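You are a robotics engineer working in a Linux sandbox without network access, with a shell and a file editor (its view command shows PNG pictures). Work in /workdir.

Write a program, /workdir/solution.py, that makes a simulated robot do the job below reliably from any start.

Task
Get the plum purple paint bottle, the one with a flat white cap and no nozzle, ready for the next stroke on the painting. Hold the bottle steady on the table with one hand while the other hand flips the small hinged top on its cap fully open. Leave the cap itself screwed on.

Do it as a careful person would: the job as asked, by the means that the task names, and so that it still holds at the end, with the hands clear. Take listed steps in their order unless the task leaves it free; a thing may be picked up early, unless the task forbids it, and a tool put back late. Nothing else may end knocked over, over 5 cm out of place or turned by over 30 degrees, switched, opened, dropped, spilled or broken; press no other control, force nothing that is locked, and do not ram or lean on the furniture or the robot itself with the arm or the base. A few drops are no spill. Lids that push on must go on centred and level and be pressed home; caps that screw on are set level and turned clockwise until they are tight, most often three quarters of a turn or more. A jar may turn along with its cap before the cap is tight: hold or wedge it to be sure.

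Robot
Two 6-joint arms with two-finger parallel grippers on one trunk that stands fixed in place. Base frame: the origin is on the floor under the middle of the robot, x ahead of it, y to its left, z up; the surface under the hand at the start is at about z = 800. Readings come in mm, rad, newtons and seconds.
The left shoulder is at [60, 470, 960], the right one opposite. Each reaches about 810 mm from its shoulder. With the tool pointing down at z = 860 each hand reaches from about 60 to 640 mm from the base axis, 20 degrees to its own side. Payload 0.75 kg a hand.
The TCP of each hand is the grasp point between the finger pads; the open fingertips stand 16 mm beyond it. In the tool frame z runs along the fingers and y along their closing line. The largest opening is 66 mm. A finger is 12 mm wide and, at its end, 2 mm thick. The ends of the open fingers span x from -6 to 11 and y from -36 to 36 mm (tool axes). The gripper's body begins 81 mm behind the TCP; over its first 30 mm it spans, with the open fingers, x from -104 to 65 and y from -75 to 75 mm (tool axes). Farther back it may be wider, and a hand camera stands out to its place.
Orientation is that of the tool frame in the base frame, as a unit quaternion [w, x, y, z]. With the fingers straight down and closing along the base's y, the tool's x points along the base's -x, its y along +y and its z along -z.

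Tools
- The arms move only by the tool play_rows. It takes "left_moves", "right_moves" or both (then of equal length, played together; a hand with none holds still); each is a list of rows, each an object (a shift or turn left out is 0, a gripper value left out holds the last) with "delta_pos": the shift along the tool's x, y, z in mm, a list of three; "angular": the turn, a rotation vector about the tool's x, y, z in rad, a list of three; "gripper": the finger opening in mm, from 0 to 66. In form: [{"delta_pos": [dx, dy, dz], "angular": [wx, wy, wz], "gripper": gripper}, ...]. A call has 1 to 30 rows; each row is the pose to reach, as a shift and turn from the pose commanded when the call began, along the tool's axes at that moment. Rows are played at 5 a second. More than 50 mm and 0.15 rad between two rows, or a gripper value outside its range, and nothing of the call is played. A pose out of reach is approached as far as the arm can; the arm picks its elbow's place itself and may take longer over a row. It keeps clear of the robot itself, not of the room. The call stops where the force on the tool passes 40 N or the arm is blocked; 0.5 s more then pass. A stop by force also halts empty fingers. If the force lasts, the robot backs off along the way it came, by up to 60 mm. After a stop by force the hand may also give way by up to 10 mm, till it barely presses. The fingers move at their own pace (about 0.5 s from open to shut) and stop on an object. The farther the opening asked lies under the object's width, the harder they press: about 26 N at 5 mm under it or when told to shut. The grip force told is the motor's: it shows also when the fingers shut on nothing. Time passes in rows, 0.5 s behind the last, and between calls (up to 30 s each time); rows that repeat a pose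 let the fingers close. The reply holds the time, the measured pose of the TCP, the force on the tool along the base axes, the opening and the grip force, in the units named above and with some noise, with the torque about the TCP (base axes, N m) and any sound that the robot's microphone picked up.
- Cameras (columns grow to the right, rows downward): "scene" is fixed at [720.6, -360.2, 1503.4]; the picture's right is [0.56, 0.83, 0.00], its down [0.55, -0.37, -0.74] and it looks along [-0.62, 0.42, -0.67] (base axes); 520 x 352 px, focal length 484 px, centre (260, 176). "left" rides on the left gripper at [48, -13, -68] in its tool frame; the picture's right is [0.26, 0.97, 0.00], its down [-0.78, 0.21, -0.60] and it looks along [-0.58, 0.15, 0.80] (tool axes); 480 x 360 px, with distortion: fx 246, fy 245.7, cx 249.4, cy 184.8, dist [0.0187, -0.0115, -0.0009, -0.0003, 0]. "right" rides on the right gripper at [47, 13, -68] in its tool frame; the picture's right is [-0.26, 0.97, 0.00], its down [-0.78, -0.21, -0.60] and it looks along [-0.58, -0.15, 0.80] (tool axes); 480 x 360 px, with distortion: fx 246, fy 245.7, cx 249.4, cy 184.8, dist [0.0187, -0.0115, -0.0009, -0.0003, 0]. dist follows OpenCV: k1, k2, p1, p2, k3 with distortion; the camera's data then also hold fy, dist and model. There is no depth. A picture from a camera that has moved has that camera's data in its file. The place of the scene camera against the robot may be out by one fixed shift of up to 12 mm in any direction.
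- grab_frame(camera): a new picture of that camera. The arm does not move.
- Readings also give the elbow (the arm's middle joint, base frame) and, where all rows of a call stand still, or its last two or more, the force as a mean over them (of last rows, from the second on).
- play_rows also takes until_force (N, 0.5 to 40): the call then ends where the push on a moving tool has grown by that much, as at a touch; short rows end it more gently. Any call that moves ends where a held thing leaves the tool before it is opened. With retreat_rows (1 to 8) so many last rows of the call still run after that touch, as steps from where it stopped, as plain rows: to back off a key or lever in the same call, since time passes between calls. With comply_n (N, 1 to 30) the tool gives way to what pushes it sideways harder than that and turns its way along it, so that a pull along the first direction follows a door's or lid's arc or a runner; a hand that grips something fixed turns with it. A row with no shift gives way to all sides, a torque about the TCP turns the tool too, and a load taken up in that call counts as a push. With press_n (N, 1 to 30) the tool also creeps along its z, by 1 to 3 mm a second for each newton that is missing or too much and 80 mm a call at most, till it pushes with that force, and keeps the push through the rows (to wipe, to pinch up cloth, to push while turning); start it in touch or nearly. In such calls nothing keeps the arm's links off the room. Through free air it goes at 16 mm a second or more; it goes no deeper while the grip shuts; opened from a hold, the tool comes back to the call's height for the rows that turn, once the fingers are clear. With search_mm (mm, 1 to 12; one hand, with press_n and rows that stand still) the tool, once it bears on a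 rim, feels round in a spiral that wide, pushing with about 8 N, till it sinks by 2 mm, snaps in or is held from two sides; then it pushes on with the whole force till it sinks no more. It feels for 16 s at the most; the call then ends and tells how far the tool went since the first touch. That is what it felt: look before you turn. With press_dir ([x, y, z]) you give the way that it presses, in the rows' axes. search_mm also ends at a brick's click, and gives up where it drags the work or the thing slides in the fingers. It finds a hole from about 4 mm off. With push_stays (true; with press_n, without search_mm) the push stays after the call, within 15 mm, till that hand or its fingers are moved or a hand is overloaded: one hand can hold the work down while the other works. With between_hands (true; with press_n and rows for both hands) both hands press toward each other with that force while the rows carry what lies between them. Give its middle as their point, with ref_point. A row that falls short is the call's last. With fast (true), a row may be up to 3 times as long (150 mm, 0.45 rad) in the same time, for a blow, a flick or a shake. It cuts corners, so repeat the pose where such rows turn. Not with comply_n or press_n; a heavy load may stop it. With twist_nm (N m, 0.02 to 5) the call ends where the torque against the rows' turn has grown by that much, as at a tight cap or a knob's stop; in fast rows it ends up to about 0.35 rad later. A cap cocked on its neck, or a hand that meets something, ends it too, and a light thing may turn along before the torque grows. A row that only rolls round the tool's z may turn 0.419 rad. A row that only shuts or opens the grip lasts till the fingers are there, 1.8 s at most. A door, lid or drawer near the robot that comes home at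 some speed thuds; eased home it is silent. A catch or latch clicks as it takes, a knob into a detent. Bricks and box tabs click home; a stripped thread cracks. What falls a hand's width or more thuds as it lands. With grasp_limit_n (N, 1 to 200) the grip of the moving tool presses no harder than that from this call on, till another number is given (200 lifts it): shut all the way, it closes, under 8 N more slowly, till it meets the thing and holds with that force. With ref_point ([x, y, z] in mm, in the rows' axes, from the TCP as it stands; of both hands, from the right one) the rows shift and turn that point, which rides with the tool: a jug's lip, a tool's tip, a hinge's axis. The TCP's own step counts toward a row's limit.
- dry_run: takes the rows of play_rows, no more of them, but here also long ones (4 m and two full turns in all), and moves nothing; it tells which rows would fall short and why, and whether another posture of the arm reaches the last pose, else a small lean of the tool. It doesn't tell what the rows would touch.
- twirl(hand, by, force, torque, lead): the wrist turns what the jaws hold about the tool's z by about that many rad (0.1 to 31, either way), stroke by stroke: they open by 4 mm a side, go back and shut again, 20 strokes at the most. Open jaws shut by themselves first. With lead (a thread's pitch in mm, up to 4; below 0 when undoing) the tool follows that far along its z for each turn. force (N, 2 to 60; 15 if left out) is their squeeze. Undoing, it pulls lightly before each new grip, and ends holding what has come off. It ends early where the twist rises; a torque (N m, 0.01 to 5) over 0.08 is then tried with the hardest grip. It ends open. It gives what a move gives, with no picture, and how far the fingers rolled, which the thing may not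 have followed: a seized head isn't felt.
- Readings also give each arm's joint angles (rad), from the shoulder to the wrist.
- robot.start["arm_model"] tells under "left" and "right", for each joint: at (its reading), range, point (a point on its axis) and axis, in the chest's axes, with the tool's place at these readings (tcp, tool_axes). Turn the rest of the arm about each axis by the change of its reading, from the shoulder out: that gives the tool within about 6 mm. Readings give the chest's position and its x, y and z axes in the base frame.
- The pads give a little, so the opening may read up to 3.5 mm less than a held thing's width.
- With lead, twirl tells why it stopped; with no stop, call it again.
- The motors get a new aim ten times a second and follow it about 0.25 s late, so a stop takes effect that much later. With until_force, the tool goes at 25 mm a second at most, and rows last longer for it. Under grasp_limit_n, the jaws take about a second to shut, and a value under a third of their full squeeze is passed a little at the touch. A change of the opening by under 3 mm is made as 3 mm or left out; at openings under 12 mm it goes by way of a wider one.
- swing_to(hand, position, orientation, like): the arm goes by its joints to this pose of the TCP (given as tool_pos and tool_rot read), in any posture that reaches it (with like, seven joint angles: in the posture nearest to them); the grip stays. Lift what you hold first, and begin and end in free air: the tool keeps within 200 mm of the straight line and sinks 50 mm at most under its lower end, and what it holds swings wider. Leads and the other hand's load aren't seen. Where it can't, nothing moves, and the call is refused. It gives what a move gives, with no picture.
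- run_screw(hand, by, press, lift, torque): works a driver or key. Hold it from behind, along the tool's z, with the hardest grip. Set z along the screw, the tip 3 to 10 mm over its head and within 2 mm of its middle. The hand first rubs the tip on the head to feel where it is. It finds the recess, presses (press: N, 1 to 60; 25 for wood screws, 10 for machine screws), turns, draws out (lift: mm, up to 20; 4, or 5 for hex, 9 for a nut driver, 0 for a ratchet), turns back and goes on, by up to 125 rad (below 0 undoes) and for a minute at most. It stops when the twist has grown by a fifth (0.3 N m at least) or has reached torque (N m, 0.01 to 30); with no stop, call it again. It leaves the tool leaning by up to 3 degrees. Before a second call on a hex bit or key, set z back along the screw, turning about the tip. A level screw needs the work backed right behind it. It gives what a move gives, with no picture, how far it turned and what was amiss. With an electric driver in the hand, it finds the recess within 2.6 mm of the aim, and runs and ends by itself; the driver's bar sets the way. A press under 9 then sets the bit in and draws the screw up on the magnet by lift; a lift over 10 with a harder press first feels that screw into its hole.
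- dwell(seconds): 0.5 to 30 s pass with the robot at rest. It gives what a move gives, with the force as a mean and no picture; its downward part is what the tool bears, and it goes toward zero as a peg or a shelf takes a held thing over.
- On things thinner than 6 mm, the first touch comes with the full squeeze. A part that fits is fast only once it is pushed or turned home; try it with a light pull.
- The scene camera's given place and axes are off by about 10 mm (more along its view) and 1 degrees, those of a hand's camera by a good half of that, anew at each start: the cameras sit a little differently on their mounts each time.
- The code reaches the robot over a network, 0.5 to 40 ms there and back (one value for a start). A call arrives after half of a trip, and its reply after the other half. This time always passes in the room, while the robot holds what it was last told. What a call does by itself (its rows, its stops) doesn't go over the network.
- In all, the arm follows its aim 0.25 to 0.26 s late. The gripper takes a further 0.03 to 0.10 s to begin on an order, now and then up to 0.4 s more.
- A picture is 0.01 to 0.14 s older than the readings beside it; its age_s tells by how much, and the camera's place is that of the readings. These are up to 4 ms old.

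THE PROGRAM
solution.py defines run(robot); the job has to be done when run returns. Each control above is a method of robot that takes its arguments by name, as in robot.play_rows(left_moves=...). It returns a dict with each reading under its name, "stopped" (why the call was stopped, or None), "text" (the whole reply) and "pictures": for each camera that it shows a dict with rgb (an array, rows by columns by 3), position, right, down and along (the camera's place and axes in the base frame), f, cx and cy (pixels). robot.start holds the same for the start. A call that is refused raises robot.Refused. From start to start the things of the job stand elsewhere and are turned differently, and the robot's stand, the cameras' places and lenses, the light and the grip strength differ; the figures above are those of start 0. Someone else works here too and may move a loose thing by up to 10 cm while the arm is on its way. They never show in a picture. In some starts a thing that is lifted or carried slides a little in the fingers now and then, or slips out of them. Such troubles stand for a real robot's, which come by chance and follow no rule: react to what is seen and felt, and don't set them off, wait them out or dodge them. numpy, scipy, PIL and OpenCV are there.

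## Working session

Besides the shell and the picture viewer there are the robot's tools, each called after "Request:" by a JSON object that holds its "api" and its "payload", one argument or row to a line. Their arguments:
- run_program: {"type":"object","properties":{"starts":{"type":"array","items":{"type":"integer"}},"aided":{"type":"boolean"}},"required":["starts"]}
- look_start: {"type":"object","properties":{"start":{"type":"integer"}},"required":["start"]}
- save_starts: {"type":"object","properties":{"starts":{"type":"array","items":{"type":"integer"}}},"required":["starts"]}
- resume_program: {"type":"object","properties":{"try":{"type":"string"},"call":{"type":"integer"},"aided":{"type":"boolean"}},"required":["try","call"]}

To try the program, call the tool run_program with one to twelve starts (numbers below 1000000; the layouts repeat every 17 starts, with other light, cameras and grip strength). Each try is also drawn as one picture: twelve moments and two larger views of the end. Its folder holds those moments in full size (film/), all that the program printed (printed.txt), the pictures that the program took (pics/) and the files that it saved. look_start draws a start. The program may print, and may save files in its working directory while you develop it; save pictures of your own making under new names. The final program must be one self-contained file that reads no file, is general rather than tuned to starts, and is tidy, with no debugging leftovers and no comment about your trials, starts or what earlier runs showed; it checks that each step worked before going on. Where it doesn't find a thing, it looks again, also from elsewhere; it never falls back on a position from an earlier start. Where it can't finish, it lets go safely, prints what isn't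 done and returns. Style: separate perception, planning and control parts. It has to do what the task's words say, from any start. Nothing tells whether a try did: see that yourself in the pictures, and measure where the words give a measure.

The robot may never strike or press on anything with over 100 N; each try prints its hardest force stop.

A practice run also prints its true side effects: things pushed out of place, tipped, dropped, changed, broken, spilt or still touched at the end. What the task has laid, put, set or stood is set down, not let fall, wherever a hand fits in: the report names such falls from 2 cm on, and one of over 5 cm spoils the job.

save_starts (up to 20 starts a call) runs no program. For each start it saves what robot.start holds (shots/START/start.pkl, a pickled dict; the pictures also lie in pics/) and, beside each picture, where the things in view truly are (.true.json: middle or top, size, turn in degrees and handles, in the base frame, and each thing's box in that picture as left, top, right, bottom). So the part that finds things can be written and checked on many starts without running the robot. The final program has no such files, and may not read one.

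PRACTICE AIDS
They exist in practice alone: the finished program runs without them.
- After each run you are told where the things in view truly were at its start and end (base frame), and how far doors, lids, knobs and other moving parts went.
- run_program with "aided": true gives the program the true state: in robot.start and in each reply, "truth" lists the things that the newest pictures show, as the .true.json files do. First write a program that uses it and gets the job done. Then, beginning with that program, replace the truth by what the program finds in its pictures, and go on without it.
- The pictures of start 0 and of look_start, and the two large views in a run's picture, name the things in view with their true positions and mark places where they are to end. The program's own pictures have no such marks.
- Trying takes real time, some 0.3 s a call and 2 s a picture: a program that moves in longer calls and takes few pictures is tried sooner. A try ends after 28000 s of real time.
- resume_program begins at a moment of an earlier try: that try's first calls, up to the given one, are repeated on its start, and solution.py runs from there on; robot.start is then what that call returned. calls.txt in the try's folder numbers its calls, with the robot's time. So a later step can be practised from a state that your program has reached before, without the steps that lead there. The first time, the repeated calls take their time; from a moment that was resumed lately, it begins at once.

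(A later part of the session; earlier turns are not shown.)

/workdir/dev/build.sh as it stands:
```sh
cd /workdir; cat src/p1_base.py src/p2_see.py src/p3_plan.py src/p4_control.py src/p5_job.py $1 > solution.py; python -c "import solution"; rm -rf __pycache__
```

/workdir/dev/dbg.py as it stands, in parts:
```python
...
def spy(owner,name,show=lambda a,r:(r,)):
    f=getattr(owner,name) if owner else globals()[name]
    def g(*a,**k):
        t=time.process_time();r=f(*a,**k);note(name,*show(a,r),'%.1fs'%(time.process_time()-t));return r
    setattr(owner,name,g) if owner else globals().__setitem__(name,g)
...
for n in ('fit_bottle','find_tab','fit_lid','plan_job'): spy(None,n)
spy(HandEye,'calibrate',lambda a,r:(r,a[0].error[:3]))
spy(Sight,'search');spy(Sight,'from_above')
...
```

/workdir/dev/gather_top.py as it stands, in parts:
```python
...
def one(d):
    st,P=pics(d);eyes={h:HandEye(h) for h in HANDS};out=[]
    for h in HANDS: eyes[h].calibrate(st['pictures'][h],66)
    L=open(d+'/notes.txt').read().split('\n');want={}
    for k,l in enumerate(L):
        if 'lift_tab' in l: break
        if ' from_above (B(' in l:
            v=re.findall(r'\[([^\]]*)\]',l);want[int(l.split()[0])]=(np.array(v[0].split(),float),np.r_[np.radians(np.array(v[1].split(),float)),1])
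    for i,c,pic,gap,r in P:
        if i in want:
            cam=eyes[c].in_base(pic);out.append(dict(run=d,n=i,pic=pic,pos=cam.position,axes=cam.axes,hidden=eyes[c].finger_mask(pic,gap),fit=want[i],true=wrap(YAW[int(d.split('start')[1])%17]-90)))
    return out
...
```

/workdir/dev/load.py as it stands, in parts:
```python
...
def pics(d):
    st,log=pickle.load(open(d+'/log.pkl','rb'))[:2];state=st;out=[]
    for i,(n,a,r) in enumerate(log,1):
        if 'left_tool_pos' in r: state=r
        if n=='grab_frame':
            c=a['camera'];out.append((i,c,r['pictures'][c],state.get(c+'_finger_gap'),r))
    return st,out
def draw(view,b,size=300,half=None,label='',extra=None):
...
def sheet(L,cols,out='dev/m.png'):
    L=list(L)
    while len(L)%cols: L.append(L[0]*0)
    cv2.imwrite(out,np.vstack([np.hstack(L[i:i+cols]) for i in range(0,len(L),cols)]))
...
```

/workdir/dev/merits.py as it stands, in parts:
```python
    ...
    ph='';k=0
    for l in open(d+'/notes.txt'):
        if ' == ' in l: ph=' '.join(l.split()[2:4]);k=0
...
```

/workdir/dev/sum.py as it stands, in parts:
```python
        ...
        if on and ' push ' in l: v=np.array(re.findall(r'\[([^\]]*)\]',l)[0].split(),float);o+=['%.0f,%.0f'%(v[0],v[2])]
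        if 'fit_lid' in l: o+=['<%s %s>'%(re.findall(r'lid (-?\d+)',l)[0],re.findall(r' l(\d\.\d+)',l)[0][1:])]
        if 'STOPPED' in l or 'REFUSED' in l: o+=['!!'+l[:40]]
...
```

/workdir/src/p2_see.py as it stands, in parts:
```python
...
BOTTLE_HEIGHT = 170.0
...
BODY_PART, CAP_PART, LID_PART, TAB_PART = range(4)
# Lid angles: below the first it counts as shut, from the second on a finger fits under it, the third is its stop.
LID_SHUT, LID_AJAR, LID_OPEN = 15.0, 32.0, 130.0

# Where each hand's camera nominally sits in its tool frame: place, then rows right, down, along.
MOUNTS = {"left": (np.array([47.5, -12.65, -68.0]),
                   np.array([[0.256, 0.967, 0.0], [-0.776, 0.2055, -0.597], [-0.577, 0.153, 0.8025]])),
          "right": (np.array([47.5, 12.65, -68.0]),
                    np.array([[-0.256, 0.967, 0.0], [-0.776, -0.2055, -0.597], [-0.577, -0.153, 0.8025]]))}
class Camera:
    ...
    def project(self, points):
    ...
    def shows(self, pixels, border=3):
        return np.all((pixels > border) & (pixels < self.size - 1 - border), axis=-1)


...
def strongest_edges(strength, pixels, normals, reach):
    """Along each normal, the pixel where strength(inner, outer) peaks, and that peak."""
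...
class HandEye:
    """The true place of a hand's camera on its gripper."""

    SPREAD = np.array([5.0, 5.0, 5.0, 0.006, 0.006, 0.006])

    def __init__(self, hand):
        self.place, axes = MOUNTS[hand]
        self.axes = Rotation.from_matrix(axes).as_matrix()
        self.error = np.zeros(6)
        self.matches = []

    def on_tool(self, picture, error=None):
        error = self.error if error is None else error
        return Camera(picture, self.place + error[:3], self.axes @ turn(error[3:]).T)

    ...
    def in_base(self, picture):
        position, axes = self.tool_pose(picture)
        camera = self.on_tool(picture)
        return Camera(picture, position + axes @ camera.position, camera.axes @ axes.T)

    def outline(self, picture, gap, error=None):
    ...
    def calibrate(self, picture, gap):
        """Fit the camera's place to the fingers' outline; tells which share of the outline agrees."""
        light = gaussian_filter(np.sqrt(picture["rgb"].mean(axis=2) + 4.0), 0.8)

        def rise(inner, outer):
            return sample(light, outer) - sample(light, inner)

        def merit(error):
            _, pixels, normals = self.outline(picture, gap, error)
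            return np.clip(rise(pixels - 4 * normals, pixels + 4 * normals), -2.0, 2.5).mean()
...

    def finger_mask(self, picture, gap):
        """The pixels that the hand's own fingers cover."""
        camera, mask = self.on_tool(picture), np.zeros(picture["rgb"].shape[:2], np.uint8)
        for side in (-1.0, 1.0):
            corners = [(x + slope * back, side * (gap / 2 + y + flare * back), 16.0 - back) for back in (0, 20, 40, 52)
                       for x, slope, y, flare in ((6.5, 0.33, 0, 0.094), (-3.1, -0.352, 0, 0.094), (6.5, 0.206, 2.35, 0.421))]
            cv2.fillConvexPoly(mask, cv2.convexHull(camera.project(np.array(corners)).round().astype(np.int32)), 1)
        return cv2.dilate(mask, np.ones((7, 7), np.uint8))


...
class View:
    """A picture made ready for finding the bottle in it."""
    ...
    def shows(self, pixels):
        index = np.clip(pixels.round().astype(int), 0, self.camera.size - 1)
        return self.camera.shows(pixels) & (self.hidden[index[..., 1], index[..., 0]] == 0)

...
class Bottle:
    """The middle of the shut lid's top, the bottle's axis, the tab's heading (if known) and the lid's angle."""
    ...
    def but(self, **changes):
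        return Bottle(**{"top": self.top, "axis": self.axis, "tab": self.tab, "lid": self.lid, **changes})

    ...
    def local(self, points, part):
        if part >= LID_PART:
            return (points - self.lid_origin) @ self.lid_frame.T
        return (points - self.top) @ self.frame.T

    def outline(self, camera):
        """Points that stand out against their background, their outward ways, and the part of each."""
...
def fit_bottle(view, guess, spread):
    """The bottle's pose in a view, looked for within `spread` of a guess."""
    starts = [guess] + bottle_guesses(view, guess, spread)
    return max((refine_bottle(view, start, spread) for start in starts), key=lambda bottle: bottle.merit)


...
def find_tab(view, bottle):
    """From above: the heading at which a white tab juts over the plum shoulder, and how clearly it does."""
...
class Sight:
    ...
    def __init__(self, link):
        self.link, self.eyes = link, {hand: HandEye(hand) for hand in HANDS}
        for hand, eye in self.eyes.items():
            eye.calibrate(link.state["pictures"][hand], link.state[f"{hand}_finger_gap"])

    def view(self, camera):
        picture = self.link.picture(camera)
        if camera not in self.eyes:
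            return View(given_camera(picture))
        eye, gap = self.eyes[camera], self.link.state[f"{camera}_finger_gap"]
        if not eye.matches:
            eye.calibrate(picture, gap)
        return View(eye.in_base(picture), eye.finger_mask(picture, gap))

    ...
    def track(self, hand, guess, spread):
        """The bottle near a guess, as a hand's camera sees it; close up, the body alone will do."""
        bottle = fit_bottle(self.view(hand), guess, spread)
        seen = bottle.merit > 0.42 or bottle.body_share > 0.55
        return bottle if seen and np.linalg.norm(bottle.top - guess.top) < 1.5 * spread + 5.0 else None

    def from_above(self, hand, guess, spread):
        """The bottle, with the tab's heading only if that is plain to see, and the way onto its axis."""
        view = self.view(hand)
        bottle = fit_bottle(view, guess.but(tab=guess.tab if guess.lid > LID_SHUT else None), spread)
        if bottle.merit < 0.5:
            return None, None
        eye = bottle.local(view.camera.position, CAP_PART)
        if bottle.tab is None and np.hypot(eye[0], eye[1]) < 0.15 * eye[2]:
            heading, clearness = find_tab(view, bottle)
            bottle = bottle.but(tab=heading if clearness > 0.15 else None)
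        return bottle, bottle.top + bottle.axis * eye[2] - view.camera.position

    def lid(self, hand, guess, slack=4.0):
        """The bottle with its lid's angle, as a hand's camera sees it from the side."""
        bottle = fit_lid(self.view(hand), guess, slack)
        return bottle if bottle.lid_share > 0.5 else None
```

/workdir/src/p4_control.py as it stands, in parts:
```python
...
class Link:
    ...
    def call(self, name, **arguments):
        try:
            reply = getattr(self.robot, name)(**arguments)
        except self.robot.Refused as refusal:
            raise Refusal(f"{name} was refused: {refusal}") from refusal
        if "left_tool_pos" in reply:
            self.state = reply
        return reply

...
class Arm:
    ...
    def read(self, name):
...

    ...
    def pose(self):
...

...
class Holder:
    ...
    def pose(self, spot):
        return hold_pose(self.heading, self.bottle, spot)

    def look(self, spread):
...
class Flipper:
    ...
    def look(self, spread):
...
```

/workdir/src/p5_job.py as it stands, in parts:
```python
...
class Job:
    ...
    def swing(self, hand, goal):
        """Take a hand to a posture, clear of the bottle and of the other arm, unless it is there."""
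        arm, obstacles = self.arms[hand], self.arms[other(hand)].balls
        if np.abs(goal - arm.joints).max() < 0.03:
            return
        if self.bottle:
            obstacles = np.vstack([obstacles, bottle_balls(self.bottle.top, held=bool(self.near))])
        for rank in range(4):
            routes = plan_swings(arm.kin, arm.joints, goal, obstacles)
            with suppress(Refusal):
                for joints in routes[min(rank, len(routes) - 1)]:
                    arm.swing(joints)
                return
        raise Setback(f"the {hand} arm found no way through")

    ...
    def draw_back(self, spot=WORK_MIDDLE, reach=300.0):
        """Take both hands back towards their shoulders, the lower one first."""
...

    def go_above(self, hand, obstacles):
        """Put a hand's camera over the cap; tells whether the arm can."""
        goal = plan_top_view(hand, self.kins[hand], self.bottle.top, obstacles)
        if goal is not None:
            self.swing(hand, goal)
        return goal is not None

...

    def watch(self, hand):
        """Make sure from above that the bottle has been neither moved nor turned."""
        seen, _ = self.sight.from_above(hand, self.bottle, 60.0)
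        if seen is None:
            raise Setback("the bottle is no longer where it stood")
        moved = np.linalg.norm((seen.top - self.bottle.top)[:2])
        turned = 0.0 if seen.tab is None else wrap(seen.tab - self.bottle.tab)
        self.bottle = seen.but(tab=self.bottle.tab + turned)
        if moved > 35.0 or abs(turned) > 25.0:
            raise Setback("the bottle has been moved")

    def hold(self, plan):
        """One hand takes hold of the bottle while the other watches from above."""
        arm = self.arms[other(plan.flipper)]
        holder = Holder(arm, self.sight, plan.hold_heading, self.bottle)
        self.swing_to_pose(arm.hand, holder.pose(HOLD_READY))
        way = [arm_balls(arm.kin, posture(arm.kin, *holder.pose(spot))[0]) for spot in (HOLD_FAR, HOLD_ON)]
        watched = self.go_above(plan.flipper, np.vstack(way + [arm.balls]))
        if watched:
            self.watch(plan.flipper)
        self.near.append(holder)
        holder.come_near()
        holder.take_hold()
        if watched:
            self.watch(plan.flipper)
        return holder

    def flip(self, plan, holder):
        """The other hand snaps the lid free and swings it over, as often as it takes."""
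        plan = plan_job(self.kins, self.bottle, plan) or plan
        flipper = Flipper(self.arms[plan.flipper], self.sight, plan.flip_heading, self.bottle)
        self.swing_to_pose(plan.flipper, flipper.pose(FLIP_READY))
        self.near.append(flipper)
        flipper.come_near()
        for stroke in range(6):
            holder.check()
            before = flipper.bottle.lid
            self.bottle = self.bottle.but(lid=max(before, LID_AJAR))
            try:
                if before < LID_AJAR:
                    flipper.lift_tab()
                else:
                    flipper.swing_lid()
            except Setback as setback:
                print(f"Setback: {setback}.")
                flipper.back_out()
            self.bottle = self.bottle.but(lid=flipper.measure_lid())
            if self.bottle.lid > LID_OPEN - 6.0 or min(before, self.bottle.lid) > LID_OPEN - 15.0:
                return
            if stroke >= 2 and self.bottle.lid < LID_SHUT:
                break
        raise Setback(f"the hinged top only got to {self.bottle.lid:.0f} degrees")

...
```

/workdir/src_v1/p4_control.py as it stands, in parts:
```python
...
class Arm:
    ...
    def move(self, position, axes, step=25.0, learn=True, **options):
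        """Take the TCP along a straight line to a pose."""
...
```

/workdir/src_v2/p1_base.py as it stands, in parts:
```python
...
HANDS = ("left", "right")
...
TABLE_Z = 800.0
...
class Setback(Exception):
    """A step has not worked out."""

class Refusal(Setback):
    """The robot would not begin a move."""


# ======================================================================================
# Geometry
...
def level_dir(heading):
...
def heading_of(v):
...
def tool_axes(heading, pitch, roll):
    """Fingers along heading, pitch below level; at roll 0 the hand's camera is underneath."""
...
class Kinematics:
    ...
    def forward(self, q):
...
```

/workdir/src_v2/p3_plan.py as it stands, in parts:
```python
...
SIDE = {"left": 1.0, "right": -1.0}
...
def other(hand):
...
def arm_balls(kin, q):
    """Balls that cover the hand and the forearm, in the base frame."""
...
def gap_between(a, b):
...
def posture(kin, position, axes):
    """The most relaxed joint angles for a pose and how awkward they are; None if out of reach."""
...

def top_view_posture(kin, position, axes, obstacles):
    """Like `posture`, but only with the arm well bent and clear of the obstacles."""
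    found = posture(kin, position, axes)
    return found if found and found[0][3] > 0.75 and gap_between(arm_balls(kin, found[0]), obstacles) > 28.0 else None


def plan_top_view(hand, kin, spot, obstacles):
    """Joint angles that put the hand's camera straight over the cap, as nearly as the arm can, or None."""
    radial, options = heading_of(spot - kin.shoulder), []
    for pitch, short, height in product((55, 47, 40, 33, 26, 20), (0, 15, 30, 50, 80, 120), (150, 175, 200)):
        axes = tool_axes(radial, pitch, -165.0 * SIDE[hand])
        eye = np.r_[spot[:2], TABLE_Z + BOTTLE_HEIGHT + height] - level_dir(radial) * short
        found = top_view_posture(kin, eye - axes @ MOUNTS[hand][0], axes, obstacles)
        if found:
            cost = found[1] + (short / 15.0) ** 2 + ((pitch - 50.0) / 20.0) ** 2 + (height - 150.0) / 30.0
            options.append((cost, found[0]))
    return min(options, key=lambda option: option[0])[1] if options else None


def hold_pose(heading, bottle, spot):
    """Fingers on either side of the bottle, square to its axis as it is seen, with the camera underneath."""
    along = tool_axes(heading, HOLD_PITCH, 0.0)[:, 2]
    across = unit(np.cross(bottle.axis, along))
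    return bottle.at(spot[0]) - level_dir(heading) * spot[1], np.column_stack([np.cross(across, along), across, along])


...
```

View /workdir/dev/m.png

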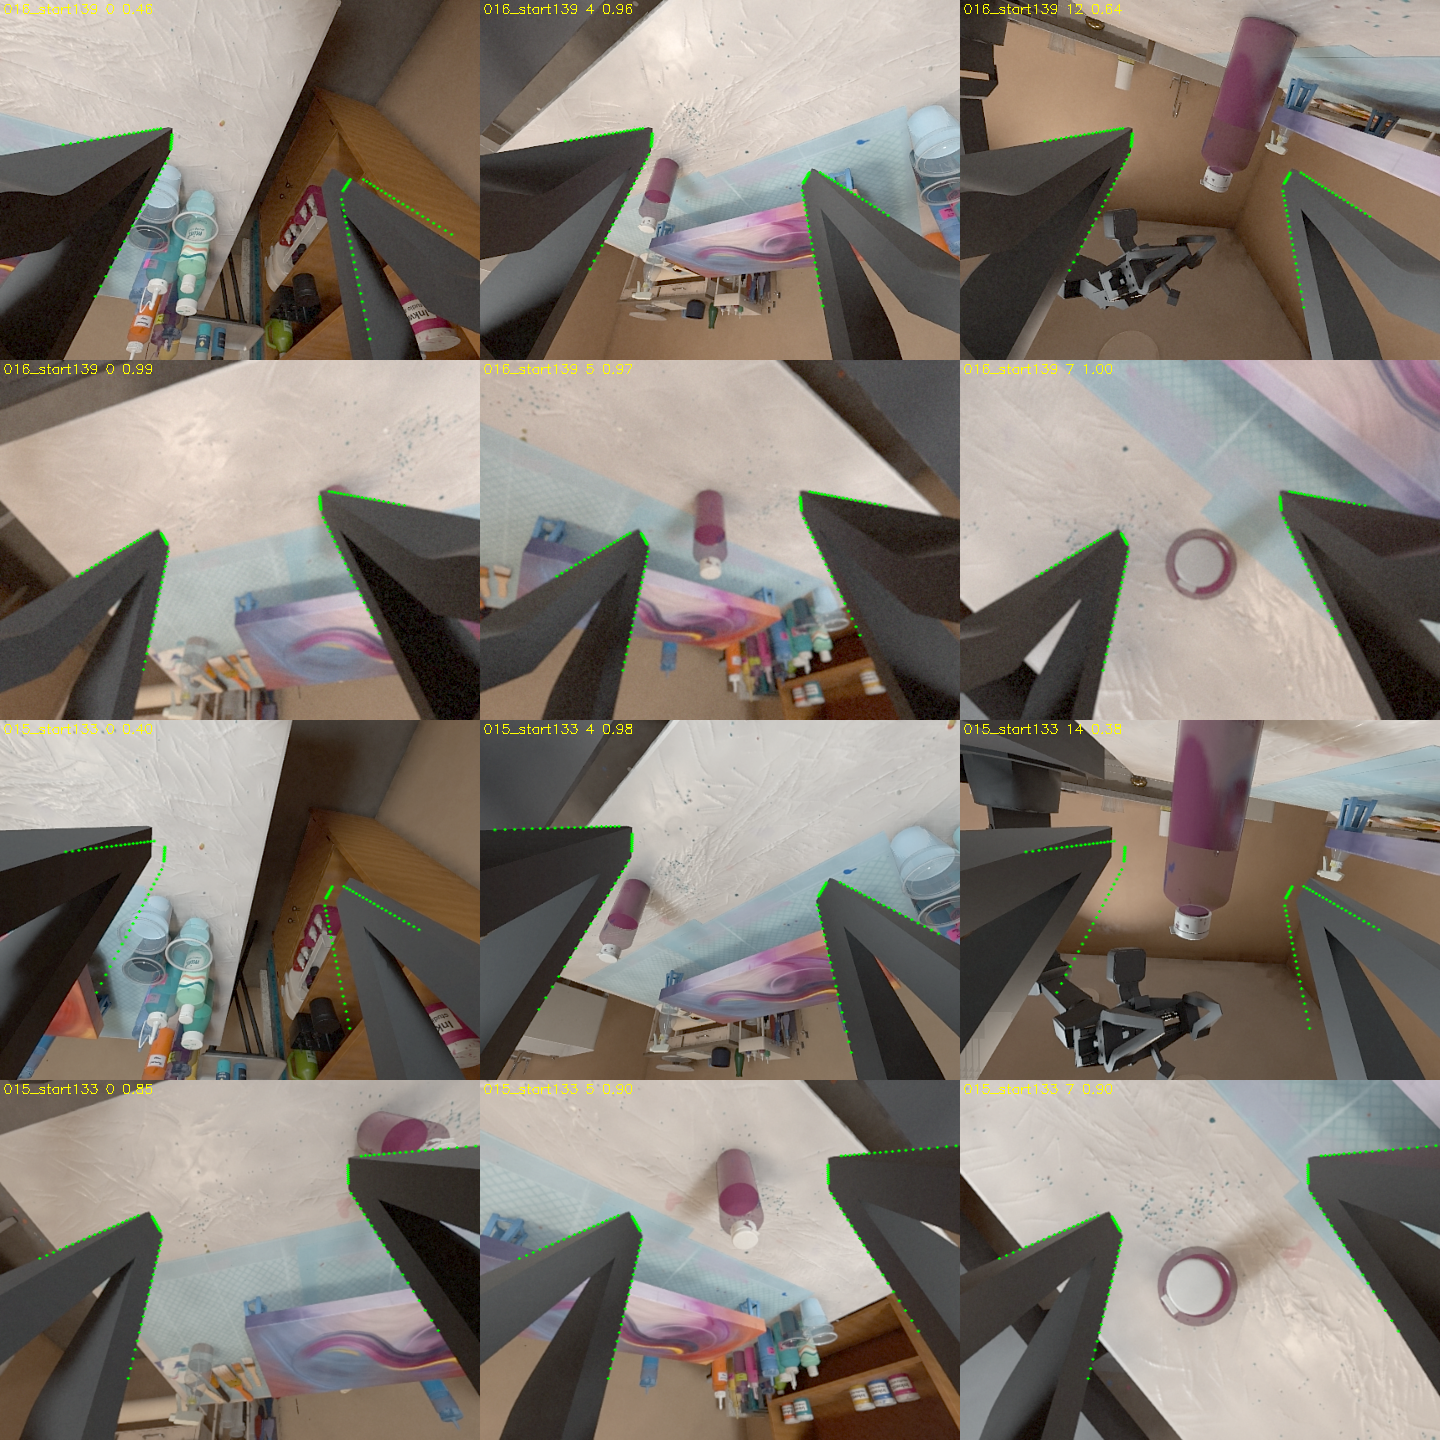

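```bash
cd /workdir && python - <<'EOF'
def rep(a,b,n=1):
    global s
    assert s.count(a)==n,(a,s.count(a));s=s.replace(a,b)
p='src/p2_see.py';s=open(p).read()
rep('''    """The true place of a hand's camera on its gripper."""''','''    """The true place of a hand's camera on its gripper; `share` of the fingers' outline bears it out."""''')
rep('''        self.error = np.zeros(6)
        self.matches = []
''','''        self.error, self.share = np.zeros(6), 0.0
''')
rep('''"""Fit the camera's place to the fingers' outline; tells which share of the outline agrees."""''','''"""Fit the camera's place to the fingers' outline, and keep the fit if it is the best so far."""''')
rep(s[s.index('        error = self.error\n        if not self.matches:'):s.index('    def finger_mask(')],'''        across, along = np.arange(-16.0, 16.1, 2.0), np.arange(-20.0, 20.1, 4.0)
        error = max((np.r_[np.array(shift) @ self.axes, 0, 0, 0] for shift in product(across, across, along)), key=merit)
        for reach in (8, 4, 2):
            points, pixels, normals = self.outline(picture, gap, error)
            targets, peaks = strongest_edges(rise, pixels, normals, reach)
            good = (peaks > 0.8) & self.on_tool(picture).shows(pixels)

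            def misfit(e):
                off = np.sum((self.on_tool(picture, e).project(points) - targets) * normals, axis=1)[good]
                return np.r_[off / (0.2 * reach), e / self.SPREAD]

            error = least_squares(misfit, error, loss="cauchy", x_scale=self.SPREAD).x
        share = np.sum(np.abs(misfit(error)[:good.sum()]) < 2.0) / len(good)
        if share > max(self.share, 0.55):
            self.error, self.share = error, share

''')
rep('''        for hand, eye in self.eyes.items():
            eye.calibrate(link.state["pictures"][hand], link.state[f"{hand}_finger_gap"])
''','')
rep('''        if not eye.matches:
''','''        if eye.share < 0.8:
''')
rep(s[s.index('    def from_above('):s.index('    def lid(self')],'''    def from_above(self, hand, guess, spread):
        """The bottle, with the tab's heading only if that is plain to see, and a spot for a better look."""
        view = self.view(hand)
        bottle = fit_bottle(view, guess.but(tab=guess.tab if guess.lid > LID_SHUT else None), spread)
        if bottle.merit < 0.45:
            return None, None
        eye = bottle.local(view.camera.position, CAP_PART)
        spot = bottle.top + bottle.axis * eye[2]
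        if bottle.tab is None and np.hypot(eye[0], eye[1]) < 0.15 * eye[2]:
            heading, clearness = find_tab(view, bottle)
            return bottle.but(tab=heading if clearness > 0.12 else None), spot + 8.0 * level_dir(heading)
        return bottle, spot

''')
open(p,'w').write(s)

p='src/p3_plan.py';s=open(p).read()
rep(s[s.index('def top_view_posture('):s.index('def hold_pose(')],'''def plan_top_view(hand, kin, spot, obstacles):
    """Joint angles that put the hand's camera over a spot, as nearly as the arm can while well bent, or None."""
    radial, options = heading_of(spot - kin.shoulder), []
    for pitch, short, height in product((55, 47, 40, 33, 26, 20), (0, 8, 15, 30, 50, 80, 120), (150, 175, 200)):
        axes = tool_axes(radial, pitch, -165.0 * SIDE[hand])
        eye = np.r_[spot[:2], TABLE_Z + BOTTLE_HEIGHT + height] - level_dir(radial) * short
        found = posture(kin, eye - axes @ MOUNTS[hand][0], axes)
        if found and found[0][3] > 0.75 and gap_between(arm_balls(kin, found[0]), obstacles) > 28.0:
            cost = found[1] + (short / 12.0) ** 2 + ((pitch - 50.0) / 20.0) ** 2 + (height - 150.0) / 30.0
            options.append((cost, found[0]))
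    return min(options, key=lambda option: option[0])[1] if options else None


''')
open(p,'w').write(s)

p='src/p5_job.py';s=open(p).read()
rep('''        if np.abs(goal - arm.joints).max() < 0.03:
''','''        if np.abs(goal - arm.joints).max() < 0.03 and np.linalg.norm(arm.kin.forward(goal)[0] - arm.pose[0]) < 5.0:
''')
rep(s[s.index('    def go_above('):s.index('    def watch(')],'''    def go_above(self, hand, spot, obstacles):
        """Put a hand's camera over a spot; tells whether the arm can."""
        goal = plan_top_view(hand, self.kins[hand], spot, obstacles)
        if goal is not None:
            self.swing(hand, goal)
        return goal is not None

    def survey(self):
        """Look straight down on the cap to see which way its tab points."""
        for hand in sorted(HANDS, key=lambda hand: np.linalg.norm(self.bottle.top - self.kins[hand].shoulder)):
            spot = self.bottle.top
            for spread in (60.0, 25.0, 25.0, 25.0):
                if not self.go_above(hand, spot, self.arms[other(hand)].balls):
                    break
                seen, spot = self.sight.from_above(hand, self.bottle, spread)
                if seen is None:
                    raise Setback("the bottle was not where it had been seen")
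                self.bottle = seen
                if seen.tab is not None:
                    return
            self.draw_back()
        raise Setback("the tab of the hinged top could not be made out")

''')
rep('self.go_above(plan.flipper, np.vstack(way + [arm.balls]))','self.go_above(plan.flipper, self.bottle.top, np.vstack(way + [arm.balls]))')
open(p,'w').write(s)
p='dev/dbg.py';s=open(p).read()
rep("spy(HandEye,'calibrate',lambda a,r:(r,a[0].error[:3]))","spy(HandEye,'calibrate',lambda a,r:(a[0].share,a[0].error[:3]))")
open(p,'w').write(s)
EOF
sh dev/build.sh dev/dbg.py
cat > dev/cal2.py <<'EOF'
exec(open('/workdir/dev/load.py').read())
from multiprocessing import Pool
def one(d):
    st,P=pics(d);o=d[5:]
    for h in HANDS:
        i,p,g=[(i,p,g) for i,c,p,g,r in P if c==h][0]
        a=HandEye(h);a.calibrate(p,g);b=HandEye(h);b.calibrate(st['pictures'][h],66)
        o+=' | %.2f %s start %.2f diff %.1f'%(a.share,a.error[:3]@a.axes.T,b.share,np.linalg.norm(a.error[:3]-b.error[:3]))
    return o
with Pool(2) as p: print('\n'.join(p.map(one,sorted(sum([glob.glob(p) for p in sys.argv[1:]],[])))))
EOF
OMP_NUM_THREADS=1 python dev/cal2.py 'runs/014*' 'runs/015*' 'runs/016*'
```

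```text
014_start100 | 0.95 [ 3.3  5.5 -2.6] start 1.00 diff 0.2 | 0.89 [-0.4  1.2  4.9] start 0.98 diff 0.1
014_start101 | 0.98 [ 1.6  1.6 -8.1] start 0.93 diff 0.1 | 0.98 [ 3.6  3.5 -4.1] start 1.00 diff 0.2
014_start102 | 1.00 [ -4.    6.5 -12.7] start 0.99 diff 0.5 | 0.91 [-6.5  2.9 -3. ] start 1.00 diff 0.3
014_start103 | 0.95 [-4.1  0.8 10.7] start 0.88 diff 0.2 | 0.94 [ 3.1 -1.1  4.5] start 1.00 diff 0.2
014_start104 | 0.95 [0.9 4.6 5.1] start 0.89 diff 0.1 | 0.95 [4.7 1.2 1.7] start 1.00 diff 0.2
014_start105 | 0.98 [-0.8  2.6 -7.7] start 0.97 diff 0.6 | 0.97 [ 3.9 -6.6 10.5] start 0.97 diff 0.2
014_start106 | 0.94 [ 3.6 -5.4  0.8] start 0.95 diff 0.1 | 0.89 [ 1.7 -2.7  2.3] start 0.98 diff 0.3
014_start107 | 0.98 [ -2.6   2.5 -12.8] start 0.95 diff 0.3 | 0.96 [-0.5  0.2 -2.5] start 1.00 diff 0.5
014_start108 | 0.99 [-4.7 -4.1  4.5] start 0.88 diff 0.2 | 0.90 [6.  3.2 9.7] start 0.99 diff 0.2
014_start109 | 0.92 [ 1.1  3.3 -0.4] start 0.87 diff 0.1 | 0.90 [-0.2  1.4 -8.1] start 0.99 diff 0.2
014_start110 | 0.98 [-2.2 -0.7 -6.1] start 1.00 diff 0.3 | 0.97 [  3.7   6.  -11.1] start 0.98 diff 0.3
014_start111 | 0.95 [ -1.6   2.4 -12.5] start 1.00 diff 0.8 | 0.82 [-3.   3.   4.3] start 1.00 diff 0.2
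015_start103 | 0.92 [-4.1  0.8 10.7] start 0.88 diff 0.2 | 0.93 [ 3.  -1.   4.5] start 1.00 diff 0.3
015_start120 | 0.94 [ 1.4  1.3 15.1] start 0.89 diff 0.1 | 0.89 [ 0.2  5.5 -2.8] start 1.00 diff 0.3
015_start124 | 0.96 [ 0.4  0.1 14.4] start 0.92 diff 0.1 | 0.86 [-4.7  3.4 12.4] start 0.94 diff 0.2
015_start127 | 0.96 [-2.4  8.2 -1.4] start 1.00 diff 0.3 | 0.96 [-1.2 -1.4 -0.5] start 0.95 diff 0.2
015_start128 | 0.97 [ 1.1 -2.8 -5.5] start 0.98 diff 0.4 | 0.79 [ 2.   0.4 -0.8] start 1.00 diff 0.2
015_start129 | 0.97 [-2.1  3.7  3.6] start 1.00 diff 0.2 | 0.95 [ 4.9  4.3 -3. ] start 0.96 diff 0.3
015_start130 | 0.97 [-1.   3.6  6.4] start 0.96 diff 0.3 | 1.00 [ -3.7   3.3 -12.5] start 0.97 diff 0.4
015_start131 | 0.99 [  2.2  -2.1 -13. ] start 1.00 diff 0.1 | 0.90 [1.4 0.8 9. ] start 0.96 diff 0.1
015_start132 | 0.96 [0.6 3.2 3.8] start 0.92 diff 0.2 | 0.95 [-3.5 -1.7  6.4] start 0.95 diff 0.4
015_start133 | 0.98 [-0.3  1.1 13.3] start 0.00 diff 13.3 | 0.90 [ 0.5  8.1 13.4] start 0.85 diff 0.2
015_start134 | 0.94 [ 6.3  2.5 -3. ] start 0.95 diff 0.3 | 0.84 [ 1.1  3.7 -4.2] start 1.00 diff 0.3
015_start135 | 0.94 [ 0.5  2.4 -7.1] start 0.95 diff 0.3 | 0.96 [  0.6  -2.9 -10.2] start 0.95 diff 0.3
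016_start136 | 0.96 [3.3 2.  2.4] start 0.99 diff 0.2 | 0.90 [-2.1  1.6 -0.8] start 0.92 diff 0.3
016_start137 | 0.93 [-3.9  0.2  5.2] start 0.87 diff 0.3 | 0.88 [6.8 6.7 2.6] start 1.00 diff 0.3
016_start138 | 0.98 [ 1.7 -0.3 -2. ] start 0.99 diff 0.4 | 0.98 [ 2.2  1.8 -3.4] start 0.86 diff 0.8
016_start139 | 0.96 [-0.3 -1.7 -5.7] start 0.00 diff 6.0 | 0.97 [ 2.3 -1.9 -4.4] start 0.99 diff 0.4
016_start140 | 0.93 [ 0.6  3.7 -7.6] start 0.97 diff 0.1 | 0.89 [-5.6 -3.8  7.5] start 0.97 diff 0.4
016_start141 | 0.96 [ 1.9 -0.  -5.4] start 1.00 diff 0.2 | 0.98 [ 4.4  4.6 -6.4] start 1.00 diff 0.1
016_start142 | 0.98 [2.  0.6 6. ] start 0.94 diff 0.2 | 0.90 [2.6 4.2 7.8] start 1.00 diff 0.3
016_start143 | 0.93 [ 2.1 -3.  -6.5] start 0.88 diff 0.3 | 0.88 [-1.1  1.7 -2.4] start 1.00 diff 0.2
016_start144 | 0.97 [3.4 0.1 1.5] start 1.00 diff 0.1 | 0.96 [ 4.8 -3.2  5.2] start 0.97 diff 0.3
016_start145 | 0.93 [-0.8  2.8 -0.5] start 1.00 diff 0.0 | 0.78 [ 0.6  6.5 -5.7] start 1.00 diff 0.4
016_start146 | 0.96 [-5.4  6.5  4.1] start 1.00 diff 0.2 | 0.99 [ 1.4  3.5 -0.3] start 0.99 diff 0.4
016_start147 | 0.94 [-8.3  8.3  4. ] start 0.90 diff 0.3 | 0.94 [ 3.6 -0.1  4.7] start 0.94 diff 0.2
```

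```bash
cd /workdir && cat > dev/lp.py <<'EOF'
"""montage of fits: run:call ..."""
exec(open('/workdir/dev/load.py').read())
import re
L=[]
for a in sys.argv[1:]:
    d,want=a.split(':');d='runs/'+d;want=list(map(int,want.split(',')));st,P=pics(d);eyes={h:HandEye(h) for h in HANDS}
    for h in HANDS: eyes[h].calibrate([p for i,c,p,g,r in P if c==h][0],66)
    fits={}
    for l in open(d+'/notes.txt'):
        if ' fit_lid B(' in l or ' fit_bottle B(' in l:
            v=re.findall(r'\[([^\]]*)\]',l);tab=re.findall(r'tab (\S+)',l)[0];lid=float(re.findall(r' lid (-?\d+)',l)[0])
            fits[int(l.split()[0])]=Bottle(np.array(v[0].split(),float),np.r_[np.radians(np.array(v[1].split(),float)),1],None if tab=='None' else float(tab),lid),re.findall(r' (c\d\.\d+ b\d\.\d+ l\d\.\d+)',l)[0].replace('0.','.')
    for i,c,pic,gap,r in P:
        if i in want:
            v=View(eyes[c].in_base(pic),eyes[c].finger_mask(pic,gap));b,s=fits[i]
            L.append(draw(v,b,size=330,half=int(70*246/np.linalg.norm(b.top-v.camera.position)),label='%s#%d %.0f %s'%(d[-3:],i,b.lid,s)))
sheet(L,4)
EOF
python dev/lp.py 015_start128:27 014_start111:31 016_start147:40 014_start108:38 016_start143:71,72,74 014_start103:102 016_start144:54,78 012_start16:42,44
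```

```text
(no output)
```

View /workdir/dev/m.png

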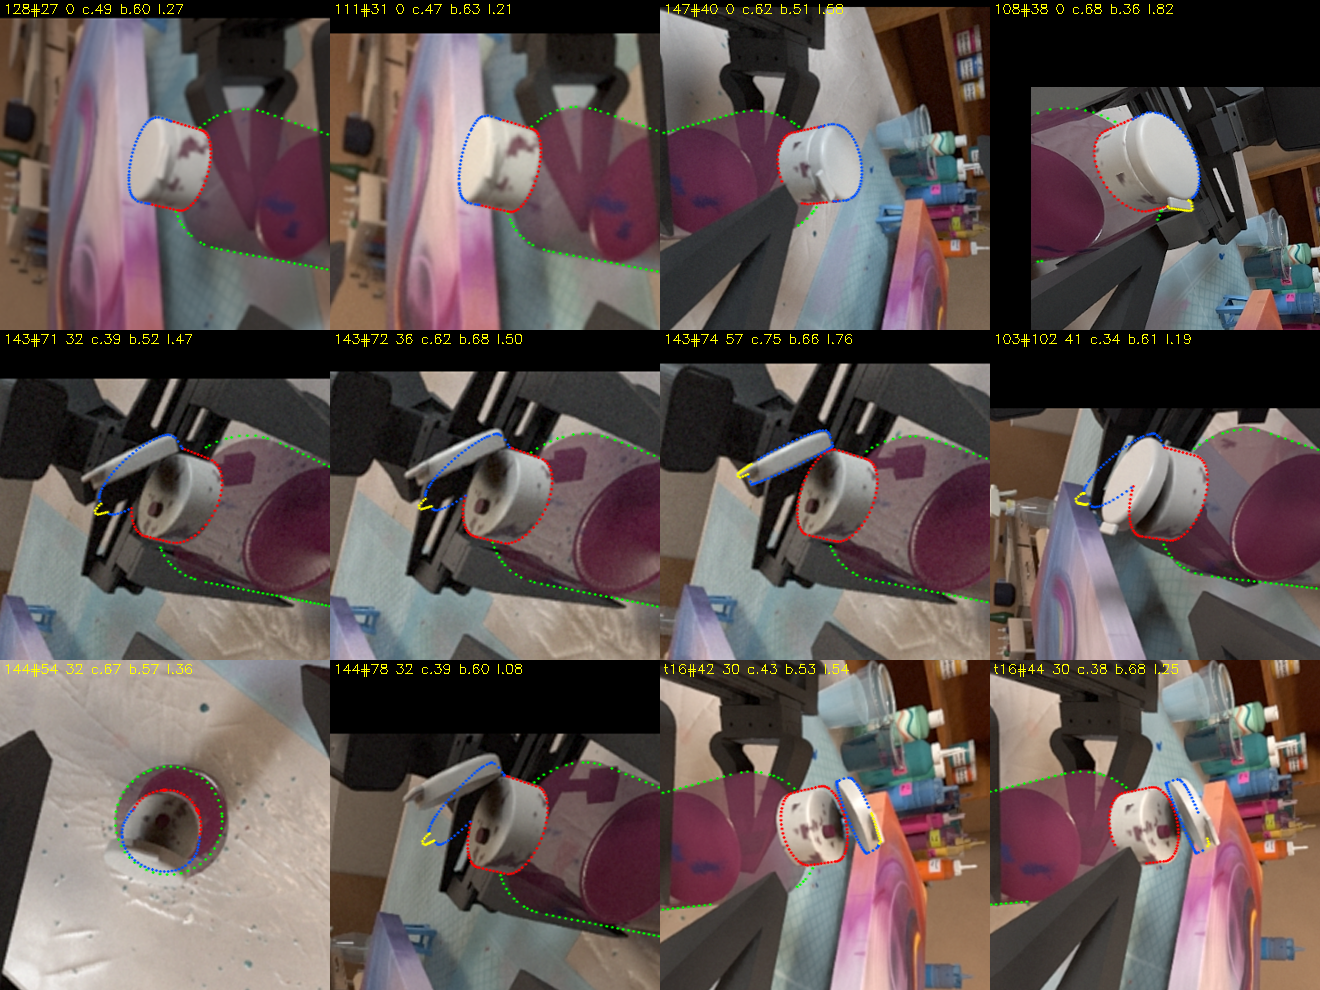

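```bash
cd /workdir && cat > dev/fmax.py <<'EOF'
import glob,sys,pickle,numpy as np
for d in sorted(sum([glob.glob(p) for p in sys.argv[1:]],[]),key=lambda d:(int(d.split('start')[1])%17,d)):
    st,log=pickle.load(open(d+'/log.pkl','rb'));O=[]
    for i,(n,a,r) in enumerate(log,1):
        if n in('play_rows','swing_to'):
            h=a.get('hand') or [k for k in a if 'moves' in k][0].split('_')[0]
            O.append((np.linalg.norm(r[h+'_ft_force']),i,n[:5],h[0],r[h+'_joint angles'][3]))
    O.sort(reverse=True);print(int(d.split('start')[1])%17,d[5:],' | '.join('%.0f #%d %s %s el%.2f'%o for o in O[:3]))
EOF
python dev/fmax.py 'runs/014*' 'runs/015*' 'runs/016*'
```

```text
0 014_start102 19 #9 swing r el1.59 | 18 #52 play_ l el1.92 | 18 #17 play_ l el1.73
0 016_start136 20 #19 swing r el1.59 | 18 #27 play_ l el1.59 | 18 #57 play_ l el1.91
1 014_start103 33 #43 play_ l el0.56 | 33 #51 play_ l el0.62 | 32 #41 play_ l el0.58
1 015_start103 30 #34 play_ l el0.73 | 30 #40 play_ l el0.74 | 29 #41 play_ l el0.78
1 015_start120 33 #40 play_ l el0.63 | 33 #35 play_ l el0.60 | 31 #43 play_ l el0.70
1 016_start137 26 #9 swing l el0.81 | 26 #27 swing l el0.81 | 26 #18 swing l el0.81
2 014_start104 28 #39 play_ l el1.08 | 27 #46 play_ l el1.13 | 27 #42 play_ l el1.10
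2 016_start138 29 #63 play_ l el1.07 | 28 #66 play_ l el1.09 | 28 #65 play_ l el1.06
3 014_start105 22 #21 play_ l el1.18 | 21 #11 swing r el1.44 | 21 #54 play_ l el1.53
3 016_start139 23 #30 play_ l el1.11 | 22 #71 play_ l el1.48 | 21 #9 swing r el1.44
4 014_start106 31 #41 play_ r el0.88 | 31 #43 play_ r el0.97 | 28 #36 play_ r el0.87
4 016_start140 27 #62 play_ r el1.06 | 27 #65 play_ r el1.12 | 25 #67 play_ r el1.16
5 014_start107 30 #9 swing r el0.82 | 23 #37 play_ r el1.46 | 23 #49 play_ r el1.19
5 015_start124 30 #9 swing r el0.82 | 24 #42 play_ r el1.20 | 22 #31 play_ r el1.48
5 016_start141 30 #9 swing r el0.82 | 30 #48 swing r el0.80 | 25 #75 play_ r el1.18
6 014_start108 30 #39 play_ r el0.95 | 29 #11 swing r el0.78 | 29 #55 play_ r el0.97
6 016_start142 31 #49 play_ r el0.95 | 30 #64 play_ r el0.96 | 29 #52 play_ r el0.97
7 014_start109 31 #11 swing l el0.86 | 30 #28 swing l el0.85 | 30 #6 swing l el0.85
7 016_start143 30 #52 swing l el0.82 | 30 #34 play_ l el1.05 | 30 #49 swing l el0.83
8 014_start110 32 #42 play_ l el0.90 | 30 #44 play_ l el0.92 | 30 #40 play_ l el0.91
8 015_start127 30 #48 play_ l el0.89 | 30 #47 play_ l el0.88 | 29 #41 play_ l el0.94
8 016_start144 30 #39 play_ l el0.92 | 29 #82 play_ l el0.96 | 28 #41 play_ l el0.92
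9 014_start111 28 #6 swing l el0.83 | 22 #52 play_ l el1.17 | 21 #20 play_ r el1.34
9 015_start128 29 #6 swing l el0.80 | 25 #9 swing l el0.81 | 22 #45 play_ l el1.17
9 016_start145 34 #21 swing l el0.82 | 32 #11 swing r el0.75 | 28 #18 swing l el0.75
10 015_start129 26 #17 play_ l el1.01 | 26 #51 play_ l el1.20 | 26 #19 play_ l el1.01
10 016_start146 27 #66 play_ l el1.19 | 26 #30 play_ l el1.02 | 26 #32 play_ l el1.01
11 015_start130 18 #33 play_ r el2.13 | 18 #19 play_ l el1.98 | 16 #49 play_ l el2.09
11 016_start147 18 #21 swing r el1.63 | 17 #41 play_ r el2.16 | 17 #9 swing r el1.54
12 015_start131 22 #8 play_ l el1.39 | 22 #11 swing l el1.47 | 20 #43 play_ l el1.80
13 015_start132 32 #33 play_ l el0.93 | 31 #48 play_ l el0.98 | 31 #41 play_ l el1.01
14 015_start133 20 #21 play_ l el1.50 | 18 #8 play_ r el1.90 | 17 #51 play_ l el1.81
15 014_start100 19 #55 play_ l el1.80 | 19 #49 play_ r el1.91 | 18 #17 play_ l el1.61
15 015_start134 19 #17 play_ l el1.48 | 19 #6 swing r el1.46 | 19 #48 play_ l el1.80
16 014_start101 21 #9 swing r el1.40 | 18 #6 swing r el1.34 | 17 #51 play_ l el2.04
16 015_start135 20 #9 swing r el1.40 | 17 #6 swing r el1.37 | 17 #35 play_ r el1.90
```

```bash
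cd /workdir && python - <<'EOF'
def rep(a,b,n=1):
    global s
    assert s.count(a)==n,(a,s.count(a));s=s.replace(a,b)
p='src/p1_base.py';s=open(p).read()
rep('''class Refusal(Setback):
    """The robot would not begin a move."""


''','')
open(p,'w').write(s)
p='src/p2_see.py';s=open(p).read()
rep('''# Lid angles: below the first it counts as shut, from the second on a finger fits under it, the third is its stop.
LID_SHUT, LID_AJAR, LID_OPEN = 15.0, 32.0, 130.0
''','''# Lid angles: still as good as shut, room for a finger under it, where lifting the tab leaves it, at its stop.
LID_SHUT, LID_AJAR, LID_LIFTED, LID_OPEN = 15.0, 32.0, 50.0, 130.0
''')
rep('seen = bottle.merit > 0.42 or','seen = bottle.merit > 0.38 or')
open(p,'w').write(s)
p='src/p4_control.py';s=open(p).read()
rep('raise Refusal(','raise Setback(')
open(p,'w').write(s)
p='src/p5_job.py';s=open(p).read()
rep('with suppress(Refusal):','with suppress(Setback):')
rep('lid=max(before, LID_AJAR))','lid=max(before, LID_LIFTED))')
open(p,'w').write(s)
EOF
sh dev/build.sh dev/dbg.py; grep -n Refusal solution.py
```

```text
(no output)
```

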